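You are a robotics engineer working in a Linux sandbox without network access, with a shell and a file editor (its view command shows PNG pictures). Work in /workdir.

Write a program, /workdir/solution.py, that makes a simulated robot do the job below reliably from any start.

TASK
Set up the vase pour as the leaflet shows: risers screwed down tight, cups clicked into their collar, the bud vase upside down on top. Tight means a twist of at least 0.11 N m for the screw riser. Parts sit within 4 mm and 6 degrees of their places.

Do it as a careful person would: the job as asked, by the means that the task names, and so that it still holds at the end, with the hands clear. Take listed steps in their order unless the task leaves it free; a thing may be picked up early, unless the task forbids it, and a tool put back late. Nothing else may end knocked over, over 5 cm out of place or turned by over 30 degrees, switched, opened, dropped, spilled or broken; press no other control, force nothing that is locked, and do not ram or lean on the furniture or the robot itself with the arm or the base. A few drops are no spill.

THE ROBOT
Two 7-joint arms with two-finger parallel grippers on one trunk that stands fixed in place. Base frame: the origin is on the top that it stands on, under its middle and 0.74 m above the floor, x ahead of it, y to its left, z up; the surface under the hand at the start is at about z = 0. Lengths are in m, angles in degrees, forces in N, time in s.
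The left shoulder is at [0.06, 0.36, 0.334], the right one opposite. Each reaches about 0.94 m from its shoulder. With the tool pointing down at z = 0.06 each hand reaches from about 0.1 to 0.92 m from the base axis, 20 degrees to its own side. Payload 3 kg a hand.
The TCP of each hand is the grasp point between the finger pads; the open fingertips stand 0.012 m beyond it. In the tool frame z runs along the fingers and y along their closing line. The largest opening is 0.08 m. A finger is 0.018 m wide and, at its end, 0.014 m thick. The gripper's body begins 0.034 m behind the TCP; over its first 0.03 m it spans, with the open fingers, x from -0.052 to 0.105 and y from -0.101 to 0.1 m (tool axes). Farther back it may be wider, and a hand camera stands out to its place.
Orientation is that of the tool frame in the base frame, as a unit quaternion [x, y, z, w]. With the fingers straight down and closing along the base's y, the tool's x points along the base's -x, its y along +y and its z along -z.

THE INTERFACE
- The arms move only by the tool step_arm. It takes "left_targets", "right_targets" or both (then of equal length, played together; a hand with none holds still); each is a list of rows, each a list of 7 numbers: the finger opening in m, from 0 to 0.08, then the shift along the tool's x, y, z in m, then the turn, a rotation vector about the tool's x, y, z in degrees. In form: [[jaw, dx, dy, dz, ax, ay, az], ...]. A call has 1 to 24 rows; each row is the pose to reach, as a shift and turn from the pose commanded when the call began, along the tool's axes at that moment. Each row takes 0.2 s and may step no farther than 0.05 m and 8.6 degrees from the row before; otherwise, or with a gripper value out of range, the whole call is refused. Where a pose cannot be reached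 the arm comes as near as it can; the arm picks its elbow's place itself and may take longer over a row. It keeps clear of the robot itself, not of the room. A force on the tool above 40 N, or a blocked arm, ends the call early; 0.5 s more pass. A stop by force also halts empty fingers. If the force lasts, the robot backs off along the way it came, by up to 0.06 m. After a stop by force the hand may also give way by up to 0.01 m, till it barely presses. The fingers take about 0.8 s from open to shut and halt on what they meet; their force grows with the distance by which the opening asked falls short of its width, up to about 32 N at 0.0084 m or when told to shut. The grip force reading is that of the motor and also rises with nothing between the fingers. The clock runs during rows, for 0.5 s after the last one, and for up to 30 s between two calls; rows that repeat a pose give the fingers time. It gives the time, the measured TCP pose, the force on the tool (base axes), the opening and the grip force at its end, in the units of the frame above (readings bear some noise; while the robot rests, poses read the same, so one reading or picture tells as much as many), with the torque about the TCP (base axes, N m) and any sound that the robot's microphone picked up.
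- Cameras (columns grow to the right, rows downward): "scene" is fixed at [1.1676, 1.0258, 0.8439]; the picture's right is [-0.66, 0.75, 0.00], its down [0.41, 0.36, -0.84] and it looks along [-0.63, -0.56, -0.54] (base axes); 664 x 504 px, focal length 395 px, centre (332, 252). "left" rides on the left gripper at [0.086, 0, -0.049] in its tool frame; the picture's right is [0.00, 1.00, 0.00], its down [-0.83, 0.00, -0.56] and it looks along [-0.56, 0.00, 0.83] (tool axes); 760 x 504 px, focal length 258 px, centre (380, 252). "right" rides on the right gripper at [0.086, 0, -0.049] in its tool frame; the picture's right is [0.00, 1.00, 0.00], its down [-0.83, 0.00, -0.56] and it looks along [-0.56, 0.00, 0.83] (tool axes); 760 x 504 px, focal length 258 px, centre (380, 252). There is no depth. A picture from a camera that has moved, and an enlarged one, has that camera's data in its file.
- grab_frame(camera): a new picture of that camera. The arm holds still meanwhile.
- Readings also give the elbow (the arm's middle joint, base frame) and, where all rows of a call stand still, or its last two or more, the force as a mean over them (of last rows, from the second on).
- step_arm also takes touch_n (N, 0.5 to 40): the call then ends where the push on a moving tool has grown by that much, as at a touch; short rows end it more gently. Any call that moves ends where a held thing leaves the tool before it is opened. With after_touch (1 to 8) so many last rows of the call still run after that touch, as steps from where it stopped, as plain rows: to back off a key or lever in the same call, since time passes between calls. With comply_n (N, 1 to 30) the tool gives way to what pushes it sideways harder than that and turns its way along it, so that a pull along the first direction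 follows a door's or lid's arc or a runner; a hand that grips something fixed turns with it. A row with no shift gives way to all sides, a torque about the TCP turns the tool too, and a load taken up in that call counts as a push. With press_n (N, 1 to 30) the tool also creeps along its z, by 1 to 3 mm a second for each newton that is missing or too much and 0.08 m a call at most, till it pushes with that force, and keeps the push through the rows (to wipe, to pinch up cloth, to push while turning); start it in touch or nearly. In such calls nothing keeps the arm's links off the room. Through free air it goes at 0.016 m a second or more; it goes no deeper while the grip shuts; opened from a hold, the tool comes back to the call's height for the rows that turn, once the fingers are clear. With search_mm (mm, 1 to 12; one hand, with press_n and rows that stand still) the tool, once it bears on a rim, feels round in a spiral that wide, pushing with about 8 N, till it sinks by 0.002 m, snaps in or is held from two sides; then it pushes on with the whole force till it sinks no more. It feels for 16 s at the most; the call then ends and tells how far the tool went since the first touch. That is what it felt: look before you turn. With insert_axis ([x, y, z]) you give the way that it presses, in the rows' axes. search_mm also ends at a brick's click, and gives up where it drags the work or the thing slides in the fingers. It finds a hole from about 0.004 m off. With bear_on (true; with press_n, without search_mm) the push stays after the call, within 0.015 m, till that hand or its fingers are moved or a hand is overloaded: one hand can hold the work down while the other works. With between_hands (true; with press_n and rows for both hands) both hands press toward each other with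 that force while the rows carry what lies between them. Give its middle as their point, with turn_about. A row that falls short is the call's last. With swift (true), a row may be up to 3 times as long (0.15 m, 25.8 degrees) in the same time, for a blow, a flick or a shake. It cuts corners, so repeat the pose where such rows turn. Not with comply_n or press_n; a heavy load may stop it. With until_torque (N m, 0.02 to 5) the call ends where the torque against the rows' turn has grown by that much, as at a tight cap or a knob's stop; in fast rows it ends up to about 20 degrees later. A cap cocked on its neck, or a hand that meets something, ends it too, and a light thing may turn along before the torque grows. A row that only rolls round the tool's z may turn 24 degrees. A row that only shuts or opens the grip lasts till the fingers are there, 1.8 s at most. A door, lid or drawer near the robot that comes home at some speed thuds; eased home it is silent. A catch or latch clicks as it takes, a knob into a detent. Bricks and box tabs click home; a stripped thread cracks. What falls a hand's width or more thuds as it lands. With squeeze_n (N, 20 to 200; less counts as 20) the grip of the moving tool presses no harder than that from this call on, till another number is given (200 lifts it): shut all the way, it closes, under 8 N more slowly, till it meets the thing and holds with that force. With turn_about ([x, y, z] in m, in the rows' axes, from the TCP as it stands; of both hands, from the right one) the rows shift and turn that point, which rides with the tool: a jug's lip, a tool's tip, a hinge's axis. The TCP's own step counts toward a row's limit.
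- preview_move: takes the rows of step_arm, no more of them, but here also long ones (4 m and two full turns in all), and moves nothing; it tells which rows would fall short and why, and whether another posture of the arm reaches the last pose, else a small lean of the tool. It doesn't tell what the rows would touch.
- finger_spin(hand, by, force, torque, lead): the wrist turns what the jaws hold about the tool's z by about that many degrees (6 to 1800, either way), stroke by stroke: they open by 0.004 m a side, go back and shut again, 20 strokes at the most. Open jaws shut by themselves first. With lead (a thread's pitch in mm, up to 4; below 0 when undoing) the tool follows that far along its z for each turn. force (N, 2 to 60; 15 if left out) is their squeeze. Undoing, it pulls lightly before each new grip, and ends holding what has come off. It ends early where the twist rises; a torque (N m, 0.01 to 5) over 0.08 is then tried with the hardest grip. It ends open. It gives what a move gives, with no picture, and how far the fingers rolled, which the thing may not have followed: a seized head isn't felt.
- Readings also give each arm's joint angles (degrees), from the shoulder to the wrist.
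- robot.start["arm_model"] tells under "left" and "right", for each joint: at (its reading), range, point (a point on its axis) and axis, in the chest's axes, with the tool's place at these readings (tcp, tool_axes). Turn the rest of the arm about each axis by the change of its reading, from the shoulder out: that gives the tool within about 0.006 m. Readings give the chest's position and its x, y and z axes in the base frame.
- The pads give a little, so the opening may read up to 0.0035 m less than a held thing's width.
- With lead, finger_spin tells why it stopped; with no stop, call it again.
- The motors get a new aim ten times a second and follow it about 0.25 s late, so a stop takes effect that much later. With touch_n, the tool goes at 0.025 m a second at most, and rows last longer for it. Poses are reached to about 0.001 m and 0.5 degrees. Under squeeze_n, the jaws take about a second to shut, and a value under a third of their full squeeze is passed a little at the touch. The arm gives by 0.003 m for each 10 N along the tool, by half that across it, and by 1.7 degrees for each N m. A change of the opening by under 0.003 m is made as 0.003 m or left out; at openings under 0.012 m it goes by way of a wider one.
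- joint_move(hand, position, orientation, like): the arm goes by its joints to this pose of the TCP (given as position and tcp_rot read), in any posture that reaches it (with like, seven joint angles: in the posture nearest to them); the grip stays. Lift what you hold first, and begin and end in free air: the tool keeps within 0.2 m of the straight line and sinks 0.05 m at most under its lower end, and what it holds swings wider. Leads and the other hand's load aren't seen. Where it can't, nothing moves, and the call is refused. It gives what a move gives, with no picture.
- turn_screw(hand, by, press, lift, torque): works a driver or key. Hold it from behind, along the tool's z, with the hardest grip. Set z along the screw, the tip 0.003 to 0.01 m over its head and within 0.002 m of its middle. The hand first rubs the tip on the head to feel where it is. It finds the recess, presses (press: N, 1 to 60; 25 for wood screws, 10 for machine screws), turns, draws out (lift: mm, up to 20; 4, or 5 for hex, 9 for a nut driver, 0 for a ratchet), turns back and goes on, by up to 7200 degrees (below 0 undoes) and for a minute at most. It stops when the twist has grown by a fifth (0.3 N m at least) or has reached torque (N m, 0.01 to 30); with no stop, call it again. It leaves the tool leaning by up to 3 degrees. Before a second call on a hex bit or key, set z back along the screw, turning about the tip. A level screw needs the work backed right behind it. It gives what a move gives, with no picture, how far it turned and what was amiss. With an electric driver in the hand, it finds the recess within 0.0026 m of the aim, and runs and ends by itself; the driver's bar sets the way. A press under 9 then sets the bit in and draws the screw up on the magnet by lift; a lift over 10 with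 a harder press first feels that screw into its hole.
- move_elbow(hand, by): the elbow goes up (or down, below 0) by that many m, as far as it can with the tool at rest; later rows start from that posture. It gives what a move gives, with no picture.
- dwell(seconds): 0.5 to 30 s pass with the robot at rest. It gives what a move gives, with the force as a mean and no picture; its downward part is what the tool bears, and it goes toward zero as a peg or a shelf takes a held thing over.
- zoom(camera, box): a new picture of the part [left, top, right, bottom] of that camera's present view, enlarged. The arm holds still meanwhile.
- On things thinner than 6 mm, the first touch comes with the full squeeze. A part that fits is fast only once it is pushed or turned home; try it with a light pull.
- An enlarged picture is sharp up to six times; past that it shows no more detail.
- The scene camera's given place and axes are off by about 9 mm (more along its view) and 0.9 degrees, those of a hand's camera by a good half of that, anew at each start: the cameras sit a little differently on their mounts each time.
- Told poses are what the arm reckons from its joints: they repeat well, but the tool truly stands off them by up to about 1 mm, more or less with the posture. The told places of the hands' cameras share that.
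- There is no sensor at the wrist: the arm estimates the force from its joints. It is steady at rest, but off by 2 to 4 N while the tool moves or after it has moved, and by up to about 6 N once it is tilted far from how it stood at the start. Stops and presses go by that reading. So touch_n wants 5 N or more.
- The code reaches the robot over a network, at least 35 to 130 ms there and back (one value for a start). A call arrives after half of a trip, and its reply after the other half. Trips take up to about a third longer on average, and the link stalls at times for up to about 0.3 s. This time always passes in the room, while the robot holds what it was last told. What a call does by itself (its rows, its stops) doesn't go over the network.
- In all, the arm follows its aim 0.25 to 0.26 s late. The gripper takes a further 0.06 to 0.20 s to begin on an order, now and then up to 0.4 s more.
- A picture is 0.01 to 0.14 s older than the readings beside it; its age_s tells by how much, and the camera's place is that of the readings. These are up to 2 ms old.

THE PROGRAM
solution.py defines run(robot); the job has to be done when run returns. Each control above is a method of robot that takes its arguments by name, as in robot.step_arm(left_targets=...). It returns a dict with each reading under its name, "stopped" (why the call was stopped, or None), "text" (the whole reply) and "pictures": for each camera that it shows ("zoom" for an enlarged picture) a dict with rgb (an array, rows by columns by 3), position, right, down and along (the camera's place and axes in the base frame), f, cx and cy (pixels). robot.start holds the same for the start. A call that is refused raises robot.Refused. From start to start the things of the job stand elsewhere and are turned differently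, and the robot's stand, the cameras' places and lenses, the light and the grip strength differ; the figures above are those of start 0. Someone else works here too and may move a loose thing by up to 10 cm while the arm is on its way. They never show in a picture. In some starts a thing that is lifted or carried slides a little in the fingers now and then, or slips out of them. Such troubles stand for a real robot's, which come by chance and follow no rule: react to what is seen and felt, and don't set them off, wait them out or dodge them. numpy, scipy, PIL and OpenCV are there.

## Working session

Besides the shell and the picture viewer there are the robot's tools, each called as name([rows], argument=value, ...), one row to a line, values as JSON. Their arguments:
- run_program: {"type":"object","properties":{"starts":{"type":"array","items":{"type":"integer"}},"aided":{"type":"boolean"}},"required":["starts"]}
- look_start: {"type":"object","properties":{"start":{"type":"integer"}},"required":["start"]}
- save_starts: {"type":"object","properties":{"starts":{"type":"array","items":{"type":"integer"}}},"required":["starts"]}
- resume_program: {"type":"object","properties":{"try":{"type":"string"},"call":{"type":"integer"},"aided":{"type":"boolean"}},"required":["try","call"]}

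Start 0 reads:
clock: 0.0
left_position: [0.5665, 0.1573, 0.3124]
left_tcp_rot: [0.0, 1.0, 0.0, 0.0]
left_force: [0.0, 0.0, 0.0]
left_wrist_torque: [0.0, 0.0, 0.0]
left_width: 0.0802
left_finger_force: 0.0
left_joint angles: [16.9, 0.8, 4.9, 120.6, -0.1, 58.7, 21.9]
left_elbow: [0.1411, 0.3279, 0.649]
right_position: [0.4978, -0.2465, 0.284]
right_tcp_rot: [0.0, 1.0, 0.0, 0.001]
right_force: [0.0, 0.0, 0.0]
right_wrist_torque: [0.0, 0.0, 0.0]
right_width: 0.0802
right_finger_force: 0.0
right_joint angles: [8.0, -13.0, 6.4, 140.6, 1.8, 52.3, 13.1]
right_elbow: [0.0679, -0.3499, 0.6599]
chest position: [-0.0001, -0.0001, 0.3342]
chest axes: [[1.0, 0.0, 0.0], [0.0, 1.0, 0.0], [0.0, 0.0, 1.0]]
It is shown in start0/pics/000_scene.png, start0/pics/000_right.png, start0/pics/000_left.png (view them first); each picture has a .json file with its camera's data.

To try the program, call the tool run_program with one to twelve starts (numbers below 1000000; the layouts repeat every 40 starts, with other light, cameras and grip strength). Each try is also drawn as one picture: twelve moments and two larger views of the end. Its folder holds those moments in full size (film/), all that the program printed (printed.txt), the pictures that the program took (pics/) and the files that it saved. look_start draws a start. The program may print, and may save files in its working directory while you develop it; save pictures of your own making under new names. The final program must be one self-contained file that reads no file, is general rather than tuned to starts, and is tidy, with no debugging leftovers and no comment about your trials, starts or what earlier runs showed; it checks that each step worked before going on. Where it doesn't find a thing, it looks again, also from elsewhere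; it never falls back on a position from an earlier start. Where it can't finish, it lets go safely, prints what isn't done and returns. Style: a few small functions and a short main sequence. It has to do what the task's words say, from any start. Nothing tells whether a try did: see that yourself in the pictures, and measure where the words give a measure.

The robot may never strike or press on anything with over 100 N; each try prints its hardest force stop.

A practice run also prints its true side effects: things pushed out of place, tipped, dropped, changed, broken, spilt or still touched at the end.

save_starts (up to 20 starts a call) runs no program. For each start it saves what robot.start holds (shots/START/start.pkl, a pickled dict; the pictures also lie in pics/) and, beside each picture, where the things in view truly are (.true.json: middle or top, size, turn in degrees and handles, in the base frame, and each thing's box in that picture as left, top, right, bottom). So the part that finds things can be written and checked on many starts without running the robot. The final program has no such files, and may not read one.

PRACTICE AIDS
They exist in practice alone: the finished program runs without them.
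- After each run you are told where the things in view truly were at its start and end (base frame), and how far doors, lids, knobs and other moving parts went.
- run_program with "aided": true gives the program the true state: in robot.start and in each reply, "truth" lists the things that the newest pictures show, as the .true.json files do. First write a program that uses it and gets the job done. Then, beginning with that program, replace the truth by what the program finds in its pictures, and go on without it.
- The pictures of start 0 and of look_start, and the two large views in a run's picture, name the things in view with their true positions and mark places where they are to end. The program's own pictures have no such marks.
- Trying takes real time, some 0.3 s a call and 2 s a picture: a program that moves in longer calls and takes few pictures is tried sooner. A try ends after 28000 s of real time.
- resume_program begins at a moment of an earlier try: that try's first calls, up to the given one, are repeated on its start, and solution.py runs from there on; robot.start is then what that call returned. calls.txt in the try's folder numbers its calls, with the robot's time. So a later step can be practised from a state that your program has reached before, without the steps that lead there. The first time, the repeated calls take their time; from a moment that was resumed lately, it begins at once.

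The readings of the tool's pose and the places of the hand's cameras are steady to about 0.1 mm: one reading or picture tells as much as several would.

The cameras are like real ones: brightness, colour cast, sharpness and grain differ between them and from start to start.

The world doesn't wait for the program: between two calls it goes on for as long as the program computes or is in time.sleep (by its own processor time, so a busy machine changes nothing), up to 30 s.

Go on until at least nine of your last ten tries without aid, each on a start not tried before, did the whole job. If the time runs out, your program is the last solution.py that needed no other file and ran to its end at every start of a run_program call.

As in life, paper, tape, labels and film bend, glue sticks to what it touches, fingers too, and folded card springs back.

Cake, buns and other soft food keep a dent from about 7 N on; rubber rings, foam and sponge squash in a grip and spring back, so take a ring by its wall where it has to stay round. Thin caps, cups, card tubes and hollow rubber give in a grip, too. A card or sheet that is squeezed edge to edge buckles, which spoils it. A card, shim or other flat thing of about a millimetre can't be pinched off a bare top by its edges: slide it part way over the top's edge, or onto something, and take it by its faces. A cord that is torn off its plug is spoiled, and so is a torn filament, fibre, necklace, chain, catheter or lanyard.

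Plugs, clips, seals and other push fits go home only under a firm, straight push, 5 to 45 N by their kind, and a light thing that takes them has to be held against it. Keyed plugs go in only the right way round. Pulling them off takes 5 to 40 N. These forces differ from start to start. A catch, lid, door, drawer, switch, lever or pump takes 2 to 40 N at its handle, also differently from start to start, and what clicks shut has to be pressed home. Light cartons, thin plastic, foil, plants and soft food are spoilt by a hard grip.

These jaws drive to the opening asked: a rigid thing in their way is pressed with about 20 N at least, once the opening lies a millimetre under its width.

```bash
cd /workdir; ls -laR . | head -50; cat start0/pics/*.json; nproc; python3 -c "import cv2, numpy, scipy; print(cv2.__version__, numpy.__version__, scipy.__version__)"
```

```text
.:
total 16
drwxr-xr-x  4 agent agent 4096 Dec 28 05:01 .
drwxr-xr-x 22 root  root  4096 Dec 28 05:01 ..
drwxr-xr-x  2 agent agent 4096 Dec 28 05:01 pics
drwxr-xr-x  3 agent agent 4096 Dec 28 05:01 start0

./pics:
total 8
drwxr-xr-x 2 agent agent 4096 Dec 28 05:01 .
drwxr-xr-x 4 agent agent 4096 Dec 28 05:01 ..

./start0:
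total 12
drwxr-xr-x 3 agent agent 4096 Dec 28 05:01 .
drwxr-xr-x 4 agent agent 4096 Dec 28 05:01 ..
drwxr-xr-x 2 agent agent 4096 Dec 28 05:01 pics

./start0/pics:
total 1576
drwxr-xr-x 2 agent agent   4096 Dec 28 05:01 .
drwxr-xr-x 3 agent agent   4096 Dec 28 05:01 ..
-rw-r--r-- 1 agent agent    194 Jan  1  1970 000_left.json
-rw-r--r-- 1 agent agent 540846 Jan  1  1970 000_left.png
-rw-r--r-- 1 agent agent    195 Jan  1  1970 000_right.json
-rw-r--r-- 1 agent agent 467830 Jan  1  1970 000_right.png
-rw-r--r-- 1 agent agent    198 Jan  1  1970 000_scene.json
-rw-r--r-- 1 agent agent 576416 Jan  1  1970 000_scene.png
{"position": [0.4801, 0.1579, 0.3617], "right": [-0.0015, 1.0, 0.0006], "down": [0.8269, 0.001, 0.5625], "along": [0.5625, 0.0014, -0.8269], "f": 258.5, "cx": 380.0, "cy": 252.0, "age_s": 0.036}{"position": [0.4114, -0.2468, 0.3326], "right": [-0.0013, 1.0, 0.0002], "down": [0.8262, 0.001, 0.5634], "along": [0.5634, 0.0009, -0.8262], "f": 258.5, "cx": 380.0, "cy": 252.0, "age_s": 0.043}{"position": [1.1676, 1.0258, 0.8439], "right": [-0.6609, 0.7504, 0.0], "down": [0.4059, 0.3575, -0.8411], "along": [-0.6312, -0.5559, -0.5409], "f": 394.9, "cx": 332.0, "cy": 252.0, "age_s": 0.028}2
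4.12.0 2.3.5 1.16.1
```

View /workdir/start0/pics/000_scene.png

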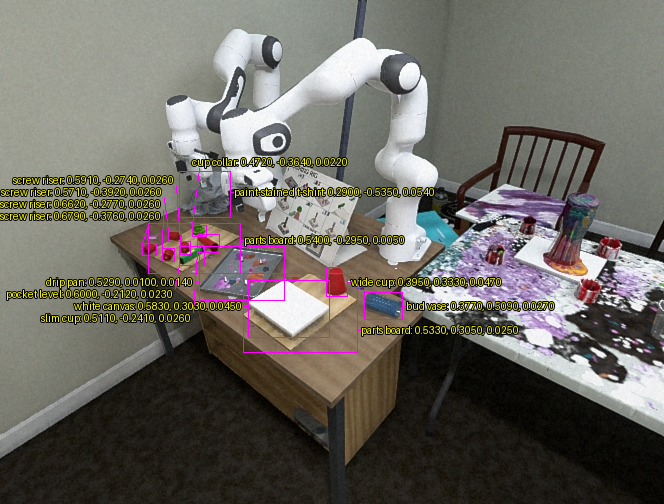

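View /workdir/start0/pics/000_right.png

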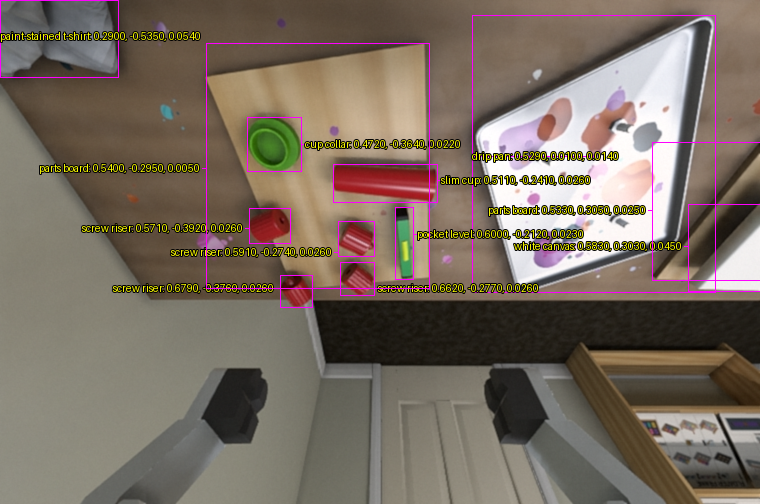

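View /workdir/start0/pics/000_left.png

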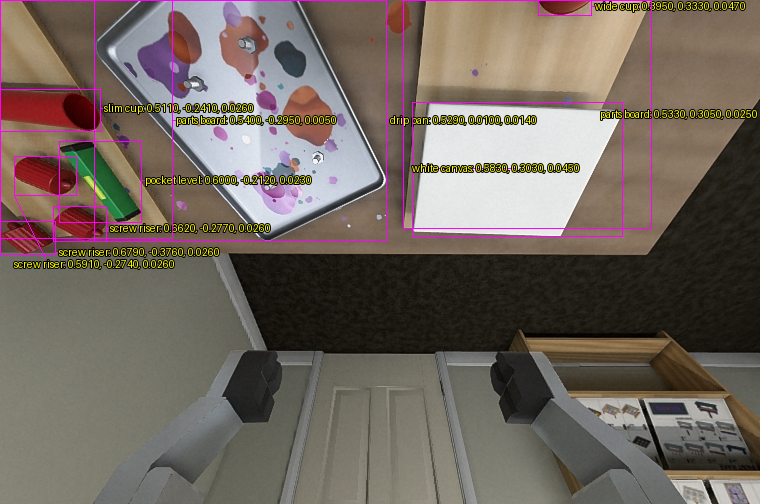

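save_starts(starts=[0,1,2,3,4,5,6,7,8,9,10,11,12,13,14,15,16,17,18,19])

```text
shots/0: start.pkl, pics/000_scene.true.json, pics/000_right.true.json, pics/000_left.true.json
shots/1: start.pkl, pics/000_scene.true.json, pics/000_right.true.json, pics/000_left.true.json
shots/2: start.pkl, pics/000_scene.true.json, pics/000_right.true.json, pics/000_left.true.json
shots/3: start.pkl, pics/000_scene.true.json, pics/000_right.true.json, pics/000_left.true.json
shots/4: start.pkl, pics/000_scene.true.json, pics/000_right.true.json, pics/000_left.true.json
shots/5: start.pkl, pics/000_scene.true.json, pics/000_right.true.json, pics/000_left.true.json
shots/6: start.pkl, pics/000_scene.true.json, pics/000_right.true.json, pics/000_left.true.json
shots/7: start.pkl, pics/000_scene.true.json, pics/000_right.true.json, pics/000_left.true.json
shots/8: start.pkl, pics/000_scene.true.json, pics/000_right.true.json, pics/000_left.true.json
shots/9: start.pkl, pics/000_scene.true.json, pics/000_right.true.json, pics/000_left.true.json
shots/10: start.pkl, pics/000_scene.true.json, pics/000_right.true.json, pics/000_left.true.json
shots/11: start.pkl, pics/000_scene.true.json, pics/000_right.true.json, pics/000_left.true.json
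shots/12: start.pkl, pics/000_scene.true.json, pics/000_right.true.json, pics/000_left.true.json
shots/13: start.pkl, pics/000_scene.true.json, pics/000_right.true.json, pics/000_left.true.json
shots/14: start.pkl, pics/000_scene.true.json, pics/000_right.true.json, pics/000_left.true.json
shots/15: start.pkl, pics/000_scene.true.json, pics/000_right.true.json, pics/000_left.true.json
shots/16: start.pkl, pics/000_scene.true.json, pics/000_right.true.json, pics/000_left.true.json
shots/17: start.pkl, pics/000_scene.true.json, pics/000_right.true.json, pics/000_left.true.json
shots/18: start.pkl, pics/000_scene.true.json, pics/000_right.true.json, pics/000_left.true.json
shots/19: start.pkl, pics/000_scene.true.json, pics/000_right.true.json, pics/000_left.true.json
```

```bash
cd /workdir; ls; ls shots/0 shots/0/pics; cat shots/0/pics/*scene*.true.json; python3 -c "
import pickle
d=pickle.load(open('shots/0/start.pkl','rb'))
for k,v in d.items():
    if k!='pictures': print(k, ':', v)
"
```

```text
pics
shots
start0
shots/0:
pics
start.pkl

shots/0/pics:
000_left.json
000_left.png
000_left.true.json
000_right.json
000_right.png
000_right.true.json
000_scene.json
000_scene.png
000_scene.true.json
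{"time_s": 0.0, "things": [{"name": "drip pan", "centre": [0.529, 0.01, 0.014], "size": [0.27, 0.215, 0.028], "yaw": -153.0, "tilt": 0, "foot_top_z": [0.0, 0.028], "box": [199, 246, 284, 300]}, {"name": "white canvas", "centre": [0.583, 0.303, 0.045], "size": [0.203, 0.152, 0.017], "yaw": 88.0, "tilt": 0, "foot_top_z": [0.036, 0.053], "box": [248, 280, 329, 337]}, {"name": "pocket level", "centre": [0.6, -0.212, 0.023], "size": [0.1, 0.016, 0.028], "yaw": -173.0, "tilt": 0, "foot_top_z": [0.009, 0.037], "box": [179, 246, 204, 265]}, {"name": "wide cup", "centre": [0.395, 0.333, 0.047], "size": [0.07, 0.07, 0.075], "yaw": -55.0, "tilt": 0, "foot_top_z": [0.009, 0.084], "box": [326, 267, 347, 296]}, {"name": "bud vase", "centre": [0.377, 0.509, 0.027], "size": [0.058, 0.058, 0.104], "yaw": -168.0, "tilt": 88, "foot_top_z": [-0.016, 0.069], "box": [364, 292, 402, 319]}, {"name": "screw riser", "centre": [0.679, -0.376, 0.026], "size": [0.036, 0.034, 0.045], "yaw": -74.0, "tilt": 90, "foot_top_z": [0.009, 0.043], "box": [142, 243, 156, 255]}, {"name": "screw riser", "centre": [0.662, -0.277, 0.026], "size": [0.036, 0.034, 0.045], "yaw": 133.0, "tilt": 90, "foot_top_z": [0.009, 0.043], "box": [162, 248, 174, 261]}, {"name": "screw riser", "centre": [0.571, -0.392, 0.026], "size": [0.036, 0.034, 0.045], "yaw": 23.0, "tilt": 90, "foot_top_z": [0.009, 0.043], "box": [168, 231, 181, 241]}, {"name": "screw riser", "centre": [0.591, -0.274, 0.026], "size": [0.036, 0.034, 0.045], "yaw": 149.0, "tilt": 90, "foot_top_z": [0.009, 0.043], "box": [180, 241, 190, 254]}, {"name": "cup collar", "centre": [0.472, -0.364, 0.022], "size": [0.056, 0.056, 0.025], "yaw": 97.0, "tilt": 0, "foot_top_z": [0.009, 0.034], "box": [192, 225, 206, 236]}, {"name": "slim cup", "centre": [0.511, -0.241, 0.026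], "size": [0.038, 0.036, 0.115], "yaw": 176.0, "tilt": 89, "foot_top_z": [0.006, 0.045], "box": [197, 234, 219, 252]}, {"name": "parts board", "centre": [0.54, -0.295, 0.005], "size": [0.22, 0.29, 0.009], "yaw": 97.0, "tilt": 0, "foot_top_z": [0.0, 0.009], "box": [148, 223, 240, 273]}, {"name": "parts board", "centre": [0.533, 0.305, 0.025], "size": [0.22, 0.29, 0.049], "yaw": 88.0, "tilt": 0, "foot_top_z": [0.0, 0.049], "box": [243, 273, 357, 352]}, {"name": "paint-stained t-shirt", "centre": [0.29, -0.535, 0.054], "corners": [[0.187, -0.632, 0.011], [0.407, -0.629, 0.009], [0.406, -0.51, 0.009], [0.209, -0.462, 0.104]], "top_z": 0.17, "own_corners": [[0.269, -0.629, 0.002], [0.273, -0.592, 0.001], [0.368, -0.634, 0.021], [0.306, -0.63, 0.002]], "lies_open": 0.12, "neck": [0.289, -0.486, 0.099], "box": [179, 171, 230, 217]}]}stopped : None
text : clock: 0.0
left_position: [0.5665, 0.1573, 0.3124]
left_tcp_rot: [0.0, 1.0, 0.0, 0.0]
left_force: [0.0, 0.0, 0.0]
left_wrist_torque: [0.0, 0.0, 0.0]
left_width: 0.0802
left_finger_force: 0.0
left_joint angles: [16.9, 0.8, 4.9, 120.6, -0.1, 58.7, 21.9]
left_elbow: [0.1411, 0.3279, 0.649]
right_position: [0.4978, -0.2465, 0.284]
right_tcp_rot: [0.0, 1.0, 0.0, 0.001]
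right_force: [0.0, 0.0, 0.0]
right_wrist_torque: [0.0, 0.0, 0.0]
right_width: 0.0802
right_finger_force: 0.0
right_joint angles: [8.0, -13.0, 6.4, 140.6, 1.8, 52.3, 13.1]
right_elbow: [0.0679, -0.3499, 0.6599]
chest position: [-0.0001, -0.0001, 0.3342]
chest axes: [[1.0, 0.0, 0.0], [0.0, 1.0, 0.0], [0.0, 0.0, 1.0]]
clock : 0.0
left_position : [0.5665, 0.1573, 0.3124]
left_tcp_rot : [0.0, 1.0, 0.0, 0.0]
left_force : [0.0, 0.0, 0.0]
left_wrist_torque : [0.0, 0.0, 0.0]
left_width : 0.0802
left_finger_force : 0.0
left_joint angles : [16.9, 0.8, 4.9, 120.6, -0.1, 58.7, 21.9]
left_elbow : [0.1411, 0.3279, 0.649]
right_position : [0.4978, -0.2465, 0.284]
right_tcp_rot : [0.0, 1.0, 0.0, 0.001]
right_force : [0.0, 0.0, 0.0]
right_wrist_torque : [0.0, 0.0, 0.0]
right_width : 0.0802
right_finger_force : 0.0
right_joint angles : [8.0, -13.0, 6.4, 140.6, 1.8, 52.3, 13.1]
right_elbow : [0.0679, -0.3499, 0.6599]
chest position : [-0.0001, -0.0001, 0.3342]
chest axes : [[1.0, 0.0, 0.0], [0.0, 1.0, 0.0], [0.0, 0.0, 1.0]]
arm_model : {'left': {'at': [16.92, 0.77, 4.91, 120.6, -0.08, 58.65, 21.89], 'range': [[-164.0, 164.0], [-99.0, 99.0], [-164.0, 164.0], [6.0, 174.0], [-164.0, 164.0], [-33.0, 179.0], [-209.0, 119.0]], 'point': [[0.06, 0.36, 0.0], [0.06, 0.36, 0.0], [0.064, 0.3588, 0.316], [0.1406, 0.3281, 0.3149], [0.4848, 0.1901, 0.1855], [0.4848, 0.1901, 0.1855], [0.5664, 0.1573, 0.0784]], 'axis': [[0.0, 0.0, -1.0], [0.291, 0.9567, 0.0], [-0.0128, 0.0039, -0.9999], [0.3718, 0.9283, -0.0011], [-0.7924, 0.3181, 0.5205], [0.3725, 0.928, 0.0001], [0.0003, -0.0002, 1.0]], 'slides': [False, False, False, False, False, False, False], 'tcp': [0.5664, 0.1573, -0.0216], 'tool_axes': [[-1.0, -0.0002, 0.0003], [-0.0002, 1.0, 0.0002], [-0.0003, 0.0002, -1.0]]}, 'right': {'at': [7.99, -12.98, 6.42,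 140.61, 1.8, 52.26, 13.13], 'range': [[-164.0, 164.0], [-99.0, 99.0], [-164.0, 164.0], [6.0, 174.0], [-164.0, 164.0], [-33.0, 179.0], [-209.0, 119.0]], 'point': [[0.06, -0.36, 0.0], [0.06, -0.36, 0.0], [-0.0103, -0.3699, 0.308], [0.0675, -0.3496, 0.3264], [0.4119, -0.2665, 0.1569], [0.4119, -0.2665, 0.1569], [0.4977, -0.2465, 0.0499]], 'axis': [[0.0, 0.0, 1.0], [-0.139, 0.9903, 0.0], [-0.2225, -0.0312, 0.9744], [-0.2461, 0.9689, -0.0251], [0.7706, 0.1799, -0.6114], [-0.2275, 0.9738, -0.0003], [0.001, -0.0001, -1.0]], 'slides': [False, False, False, False, False, False, False], 'tcp': [0.4978, -0.2465, -0.0501], 'tool_axes': [[-1.0, -0.0003, -0.001], [-0.0003, 1.0, -0.0001], [0.001, -0.0001, -1.0]]}}
```

```bash
cd /workdir; cat > solution.py <<'E'
import numpy as np
def run(robot):
    robot.zoom(camera="scene", box=[250,160,380,270])
    robot.zoom(camera="scene", box=[130,200,290,320])
    robot.zoom(camera="right", box=[220,100,450,320])
    robot.zoom(camera="left", box=[120,0,400,250])
    # look at the leaflet
    r=robot.step_arm(left_targets=[[0.08,0.0,-0.15*i/10,0,0,20*i/10,0] for i in range(1,11)])
    print(r['text'])
    print(r.keys())
    robot.grab_frame(camera="left")
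E
python3 -c "
import json,glob
from PIL import Image
W=Image.new('RGB',(5*400,4*300))
for i in range(20):
    im=Image.open(f'shots/{i}/pics/000_scene.png').resize((400,300))
    W.paste(im,((i%5)*400,(i//5)*300))
W.save('m.png')
"
```

```text
(no output)
```

run_program(starts=[0], aided=true)

```text
start 0: the program ran to its end; ended at 3 s after 6 calls; force stops 0; side effects: none; picture: runs/002_start0/film.png
truly, at the start (base frame, m): drip pan middle [0.529, 0.01, 0.014], turned -153.0 degrees; white canvas middle [0.583, 0.303, 0.045], turned 88.0 degrees; pocket level middle [0.6, -0.212, 0.023], turned -173.0 degrees; wide cup middle [0.395, 0.333, 0.047], turned -55.0 degrees; bud vase middle [0.377, 0.509, 0.027], turned -168.0 degrees; screw riser middle [0.679, -0.376, 0.026], turned -74.0 degrees; screw riser middle [0.662, -0.277, 0.026], turned 133.0 degrees; screw riser middle [0.571, -0.392, 0.026], turned 23.0 degrees; screw riser middle [0.591, -0.274, 0.026], turned 149.0 degrees; cup collar middle [0.472, -0.364, 0.022], turned 97.0 degrees; slim cup middle [0.511, -0.241, 0.026], turned 176.0 degrees; parts board middle [0.54, -0.295, 0.005], turned 97.0 degrees; parts board middle [0.533, 0.305, 0.025], turned 88.0 degrees; paint-stained t-shirt middle [0.29, -0.535, 0.054], its own corners (two of the hem, then the upper outer ends) [[0.269, -0.629, 0.002], [0.273, -0.592, 0.001], [0.368, -0.634, 0.021], [0.306, -0.63, 0.002]], the middle of its top edge [0.289, -0.486, 0.099], 12% lying open
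truly, at the end (base frame, m): drip pan middle [0.529, 0.01, 0.014], turned -153.0 degrees; white canvas middle [0.583, 0.303, 0.045], turned 88.0 degrees; pocket level middle [0.6, -0.212, 0.023], turned -173.0 degrees; wide cup middle [0.395, 0.333, 0.047], turned -55.0 degrees; bud vase middle [0.377, 0.509, 0.027], turned -168.0 degrees; screw riser middle [0.679, -0.376, 0.026], turned -74.0 degrees; screw riser middle [0.662, -0.277, 0.026], turned 133.0 degrees; screw riser middle [0.571, -0.392, 0.026], turned 23.0 degrees; screw riser middle [0.591, -0.274, 0.026], turned 149.0 degrees; cup collar middle [0.472, -0.364, 0.022], turned 97.0 degrees; slim cup middle [0.511, -0.241, 0.026], turned 176.0 degrees; parts board middle [0.54, -0.295, 0.005], turned 97.0 degrees; parts board middle [0.533, 0.305, 0.025], turned 88.0 degrees; paint-stained t-shirt middle [0.29, -0.535, 0.054], its own corners (two of the hem, then the upper outer ends) [[0.269, -0.629, 0.002], [0.273, -0.592, 0.001], [0.368, -0.634, 0.021], [0.306, -0.63, 0.002]], the middle of its top edge [0.289, -0.486, 0.099], 12% lying open; leaflet middle [0.19, 0.039, 0.133], turned 82.0 degrees
clock: 2.9
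left_position: [0.5662, 0.0075, 0.3124]
left_tcp_rot: [0.0, 0.985, 0.0, -0.172]
left_force: [0.9, 1.2, -1.2]
left_wrist_torque: [-0.03, -0.07, -0.02]
left_width: 0.0802
left_finger_force: 0.0
left_joint angles: [23.0, 24.1, 10.5, 86.8, 6.5, 86.3, 31.8]
left_elbow: [0.2412, 0.2671, 0.5901]
right_position: [0.4978, -0.2466, 0.284]
right_tcp_rot: [0.0, 1.0, 0.0, 0.001]
right_force: [-0.1, 0.0, -0.1]
right_wrist_torque: [-0.03, 0.0, 0.02]
right_width: 0.0802
right_finger_force: 0.0
right_joint angles: [8.0, -13.0, 6.4, 140.6, 1.8, 52.2, 13.1]
right_elbow: [0.0671, -0.35, 0.6599]
left joints allow a turn about the tool's z of: [270.0, -90.0]
chest position: [-0.0001, -0.0001, 0.3342]
chest axes: [[1.0, -0.0001, 0.0], [0.0001, 1.0, 0.0], [0.0, 0.0, 1.0]]
dict_keys(['stopped', 'text', 'clock', 'left_position', 'left_tcp_rot', 'left_force', 'left_wrist_torque', 'left_width', 'left_finger_force', 'left_joint angles', 'left_elbow', 'right_position', 'right_tcp_rot', 'right_force', 'right_wrist_torque', 'right_width', 'right_finger_force', 'right_joint angles', 'right_elbow', "left joints allow a turn about the tool's z of", 'chest position', 'chest axes', 'truth', 'pictures'])
```

View /workdir/m.png

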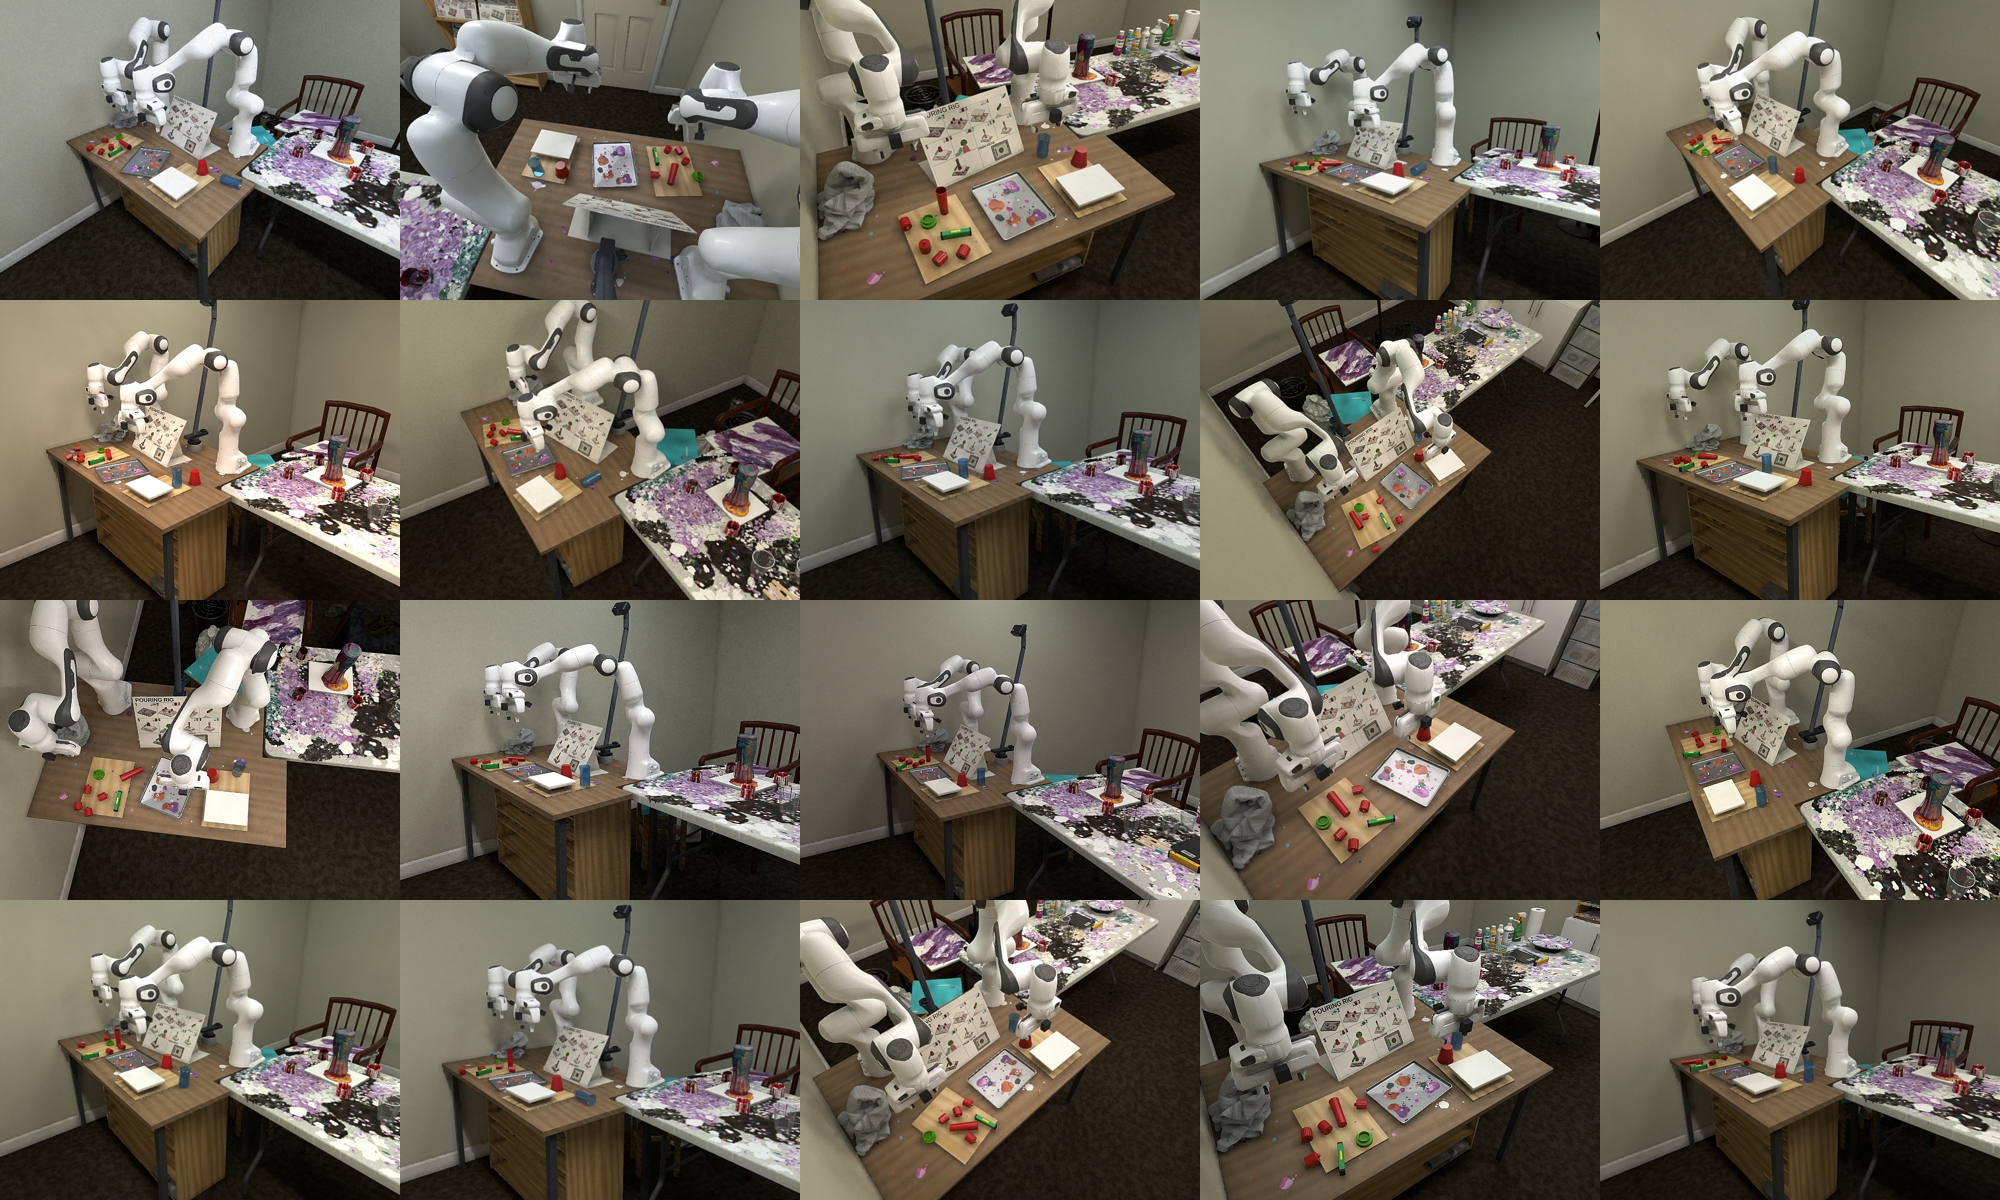

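```bash
cd /workdir; ls runs/002_start0 runs/002_start0/pics; cat runs/002_start0/calls.txt
```

```text
runs/002_start0:
calls.txt
film
film.png
pics
printed.txt
solution.py

runs/002_start0/pics:
000_left.json
000_left.png
000_right.json
000_right.png
000_scene.json
000_scene.png
001_zoom.json
001_zoom.png
002_zoom.json
002_zoom.png
003_zoom.json
003_zoom.png
004_zoom.json
004_zoom.png
006_left.json
006_left.png
1 0.1 s zoom
2 0.2 s zoom
3 0.3 s zoom
4 0.3 s zoom
5 2.9 s step_arm
6 3.0 s grab_frame
```

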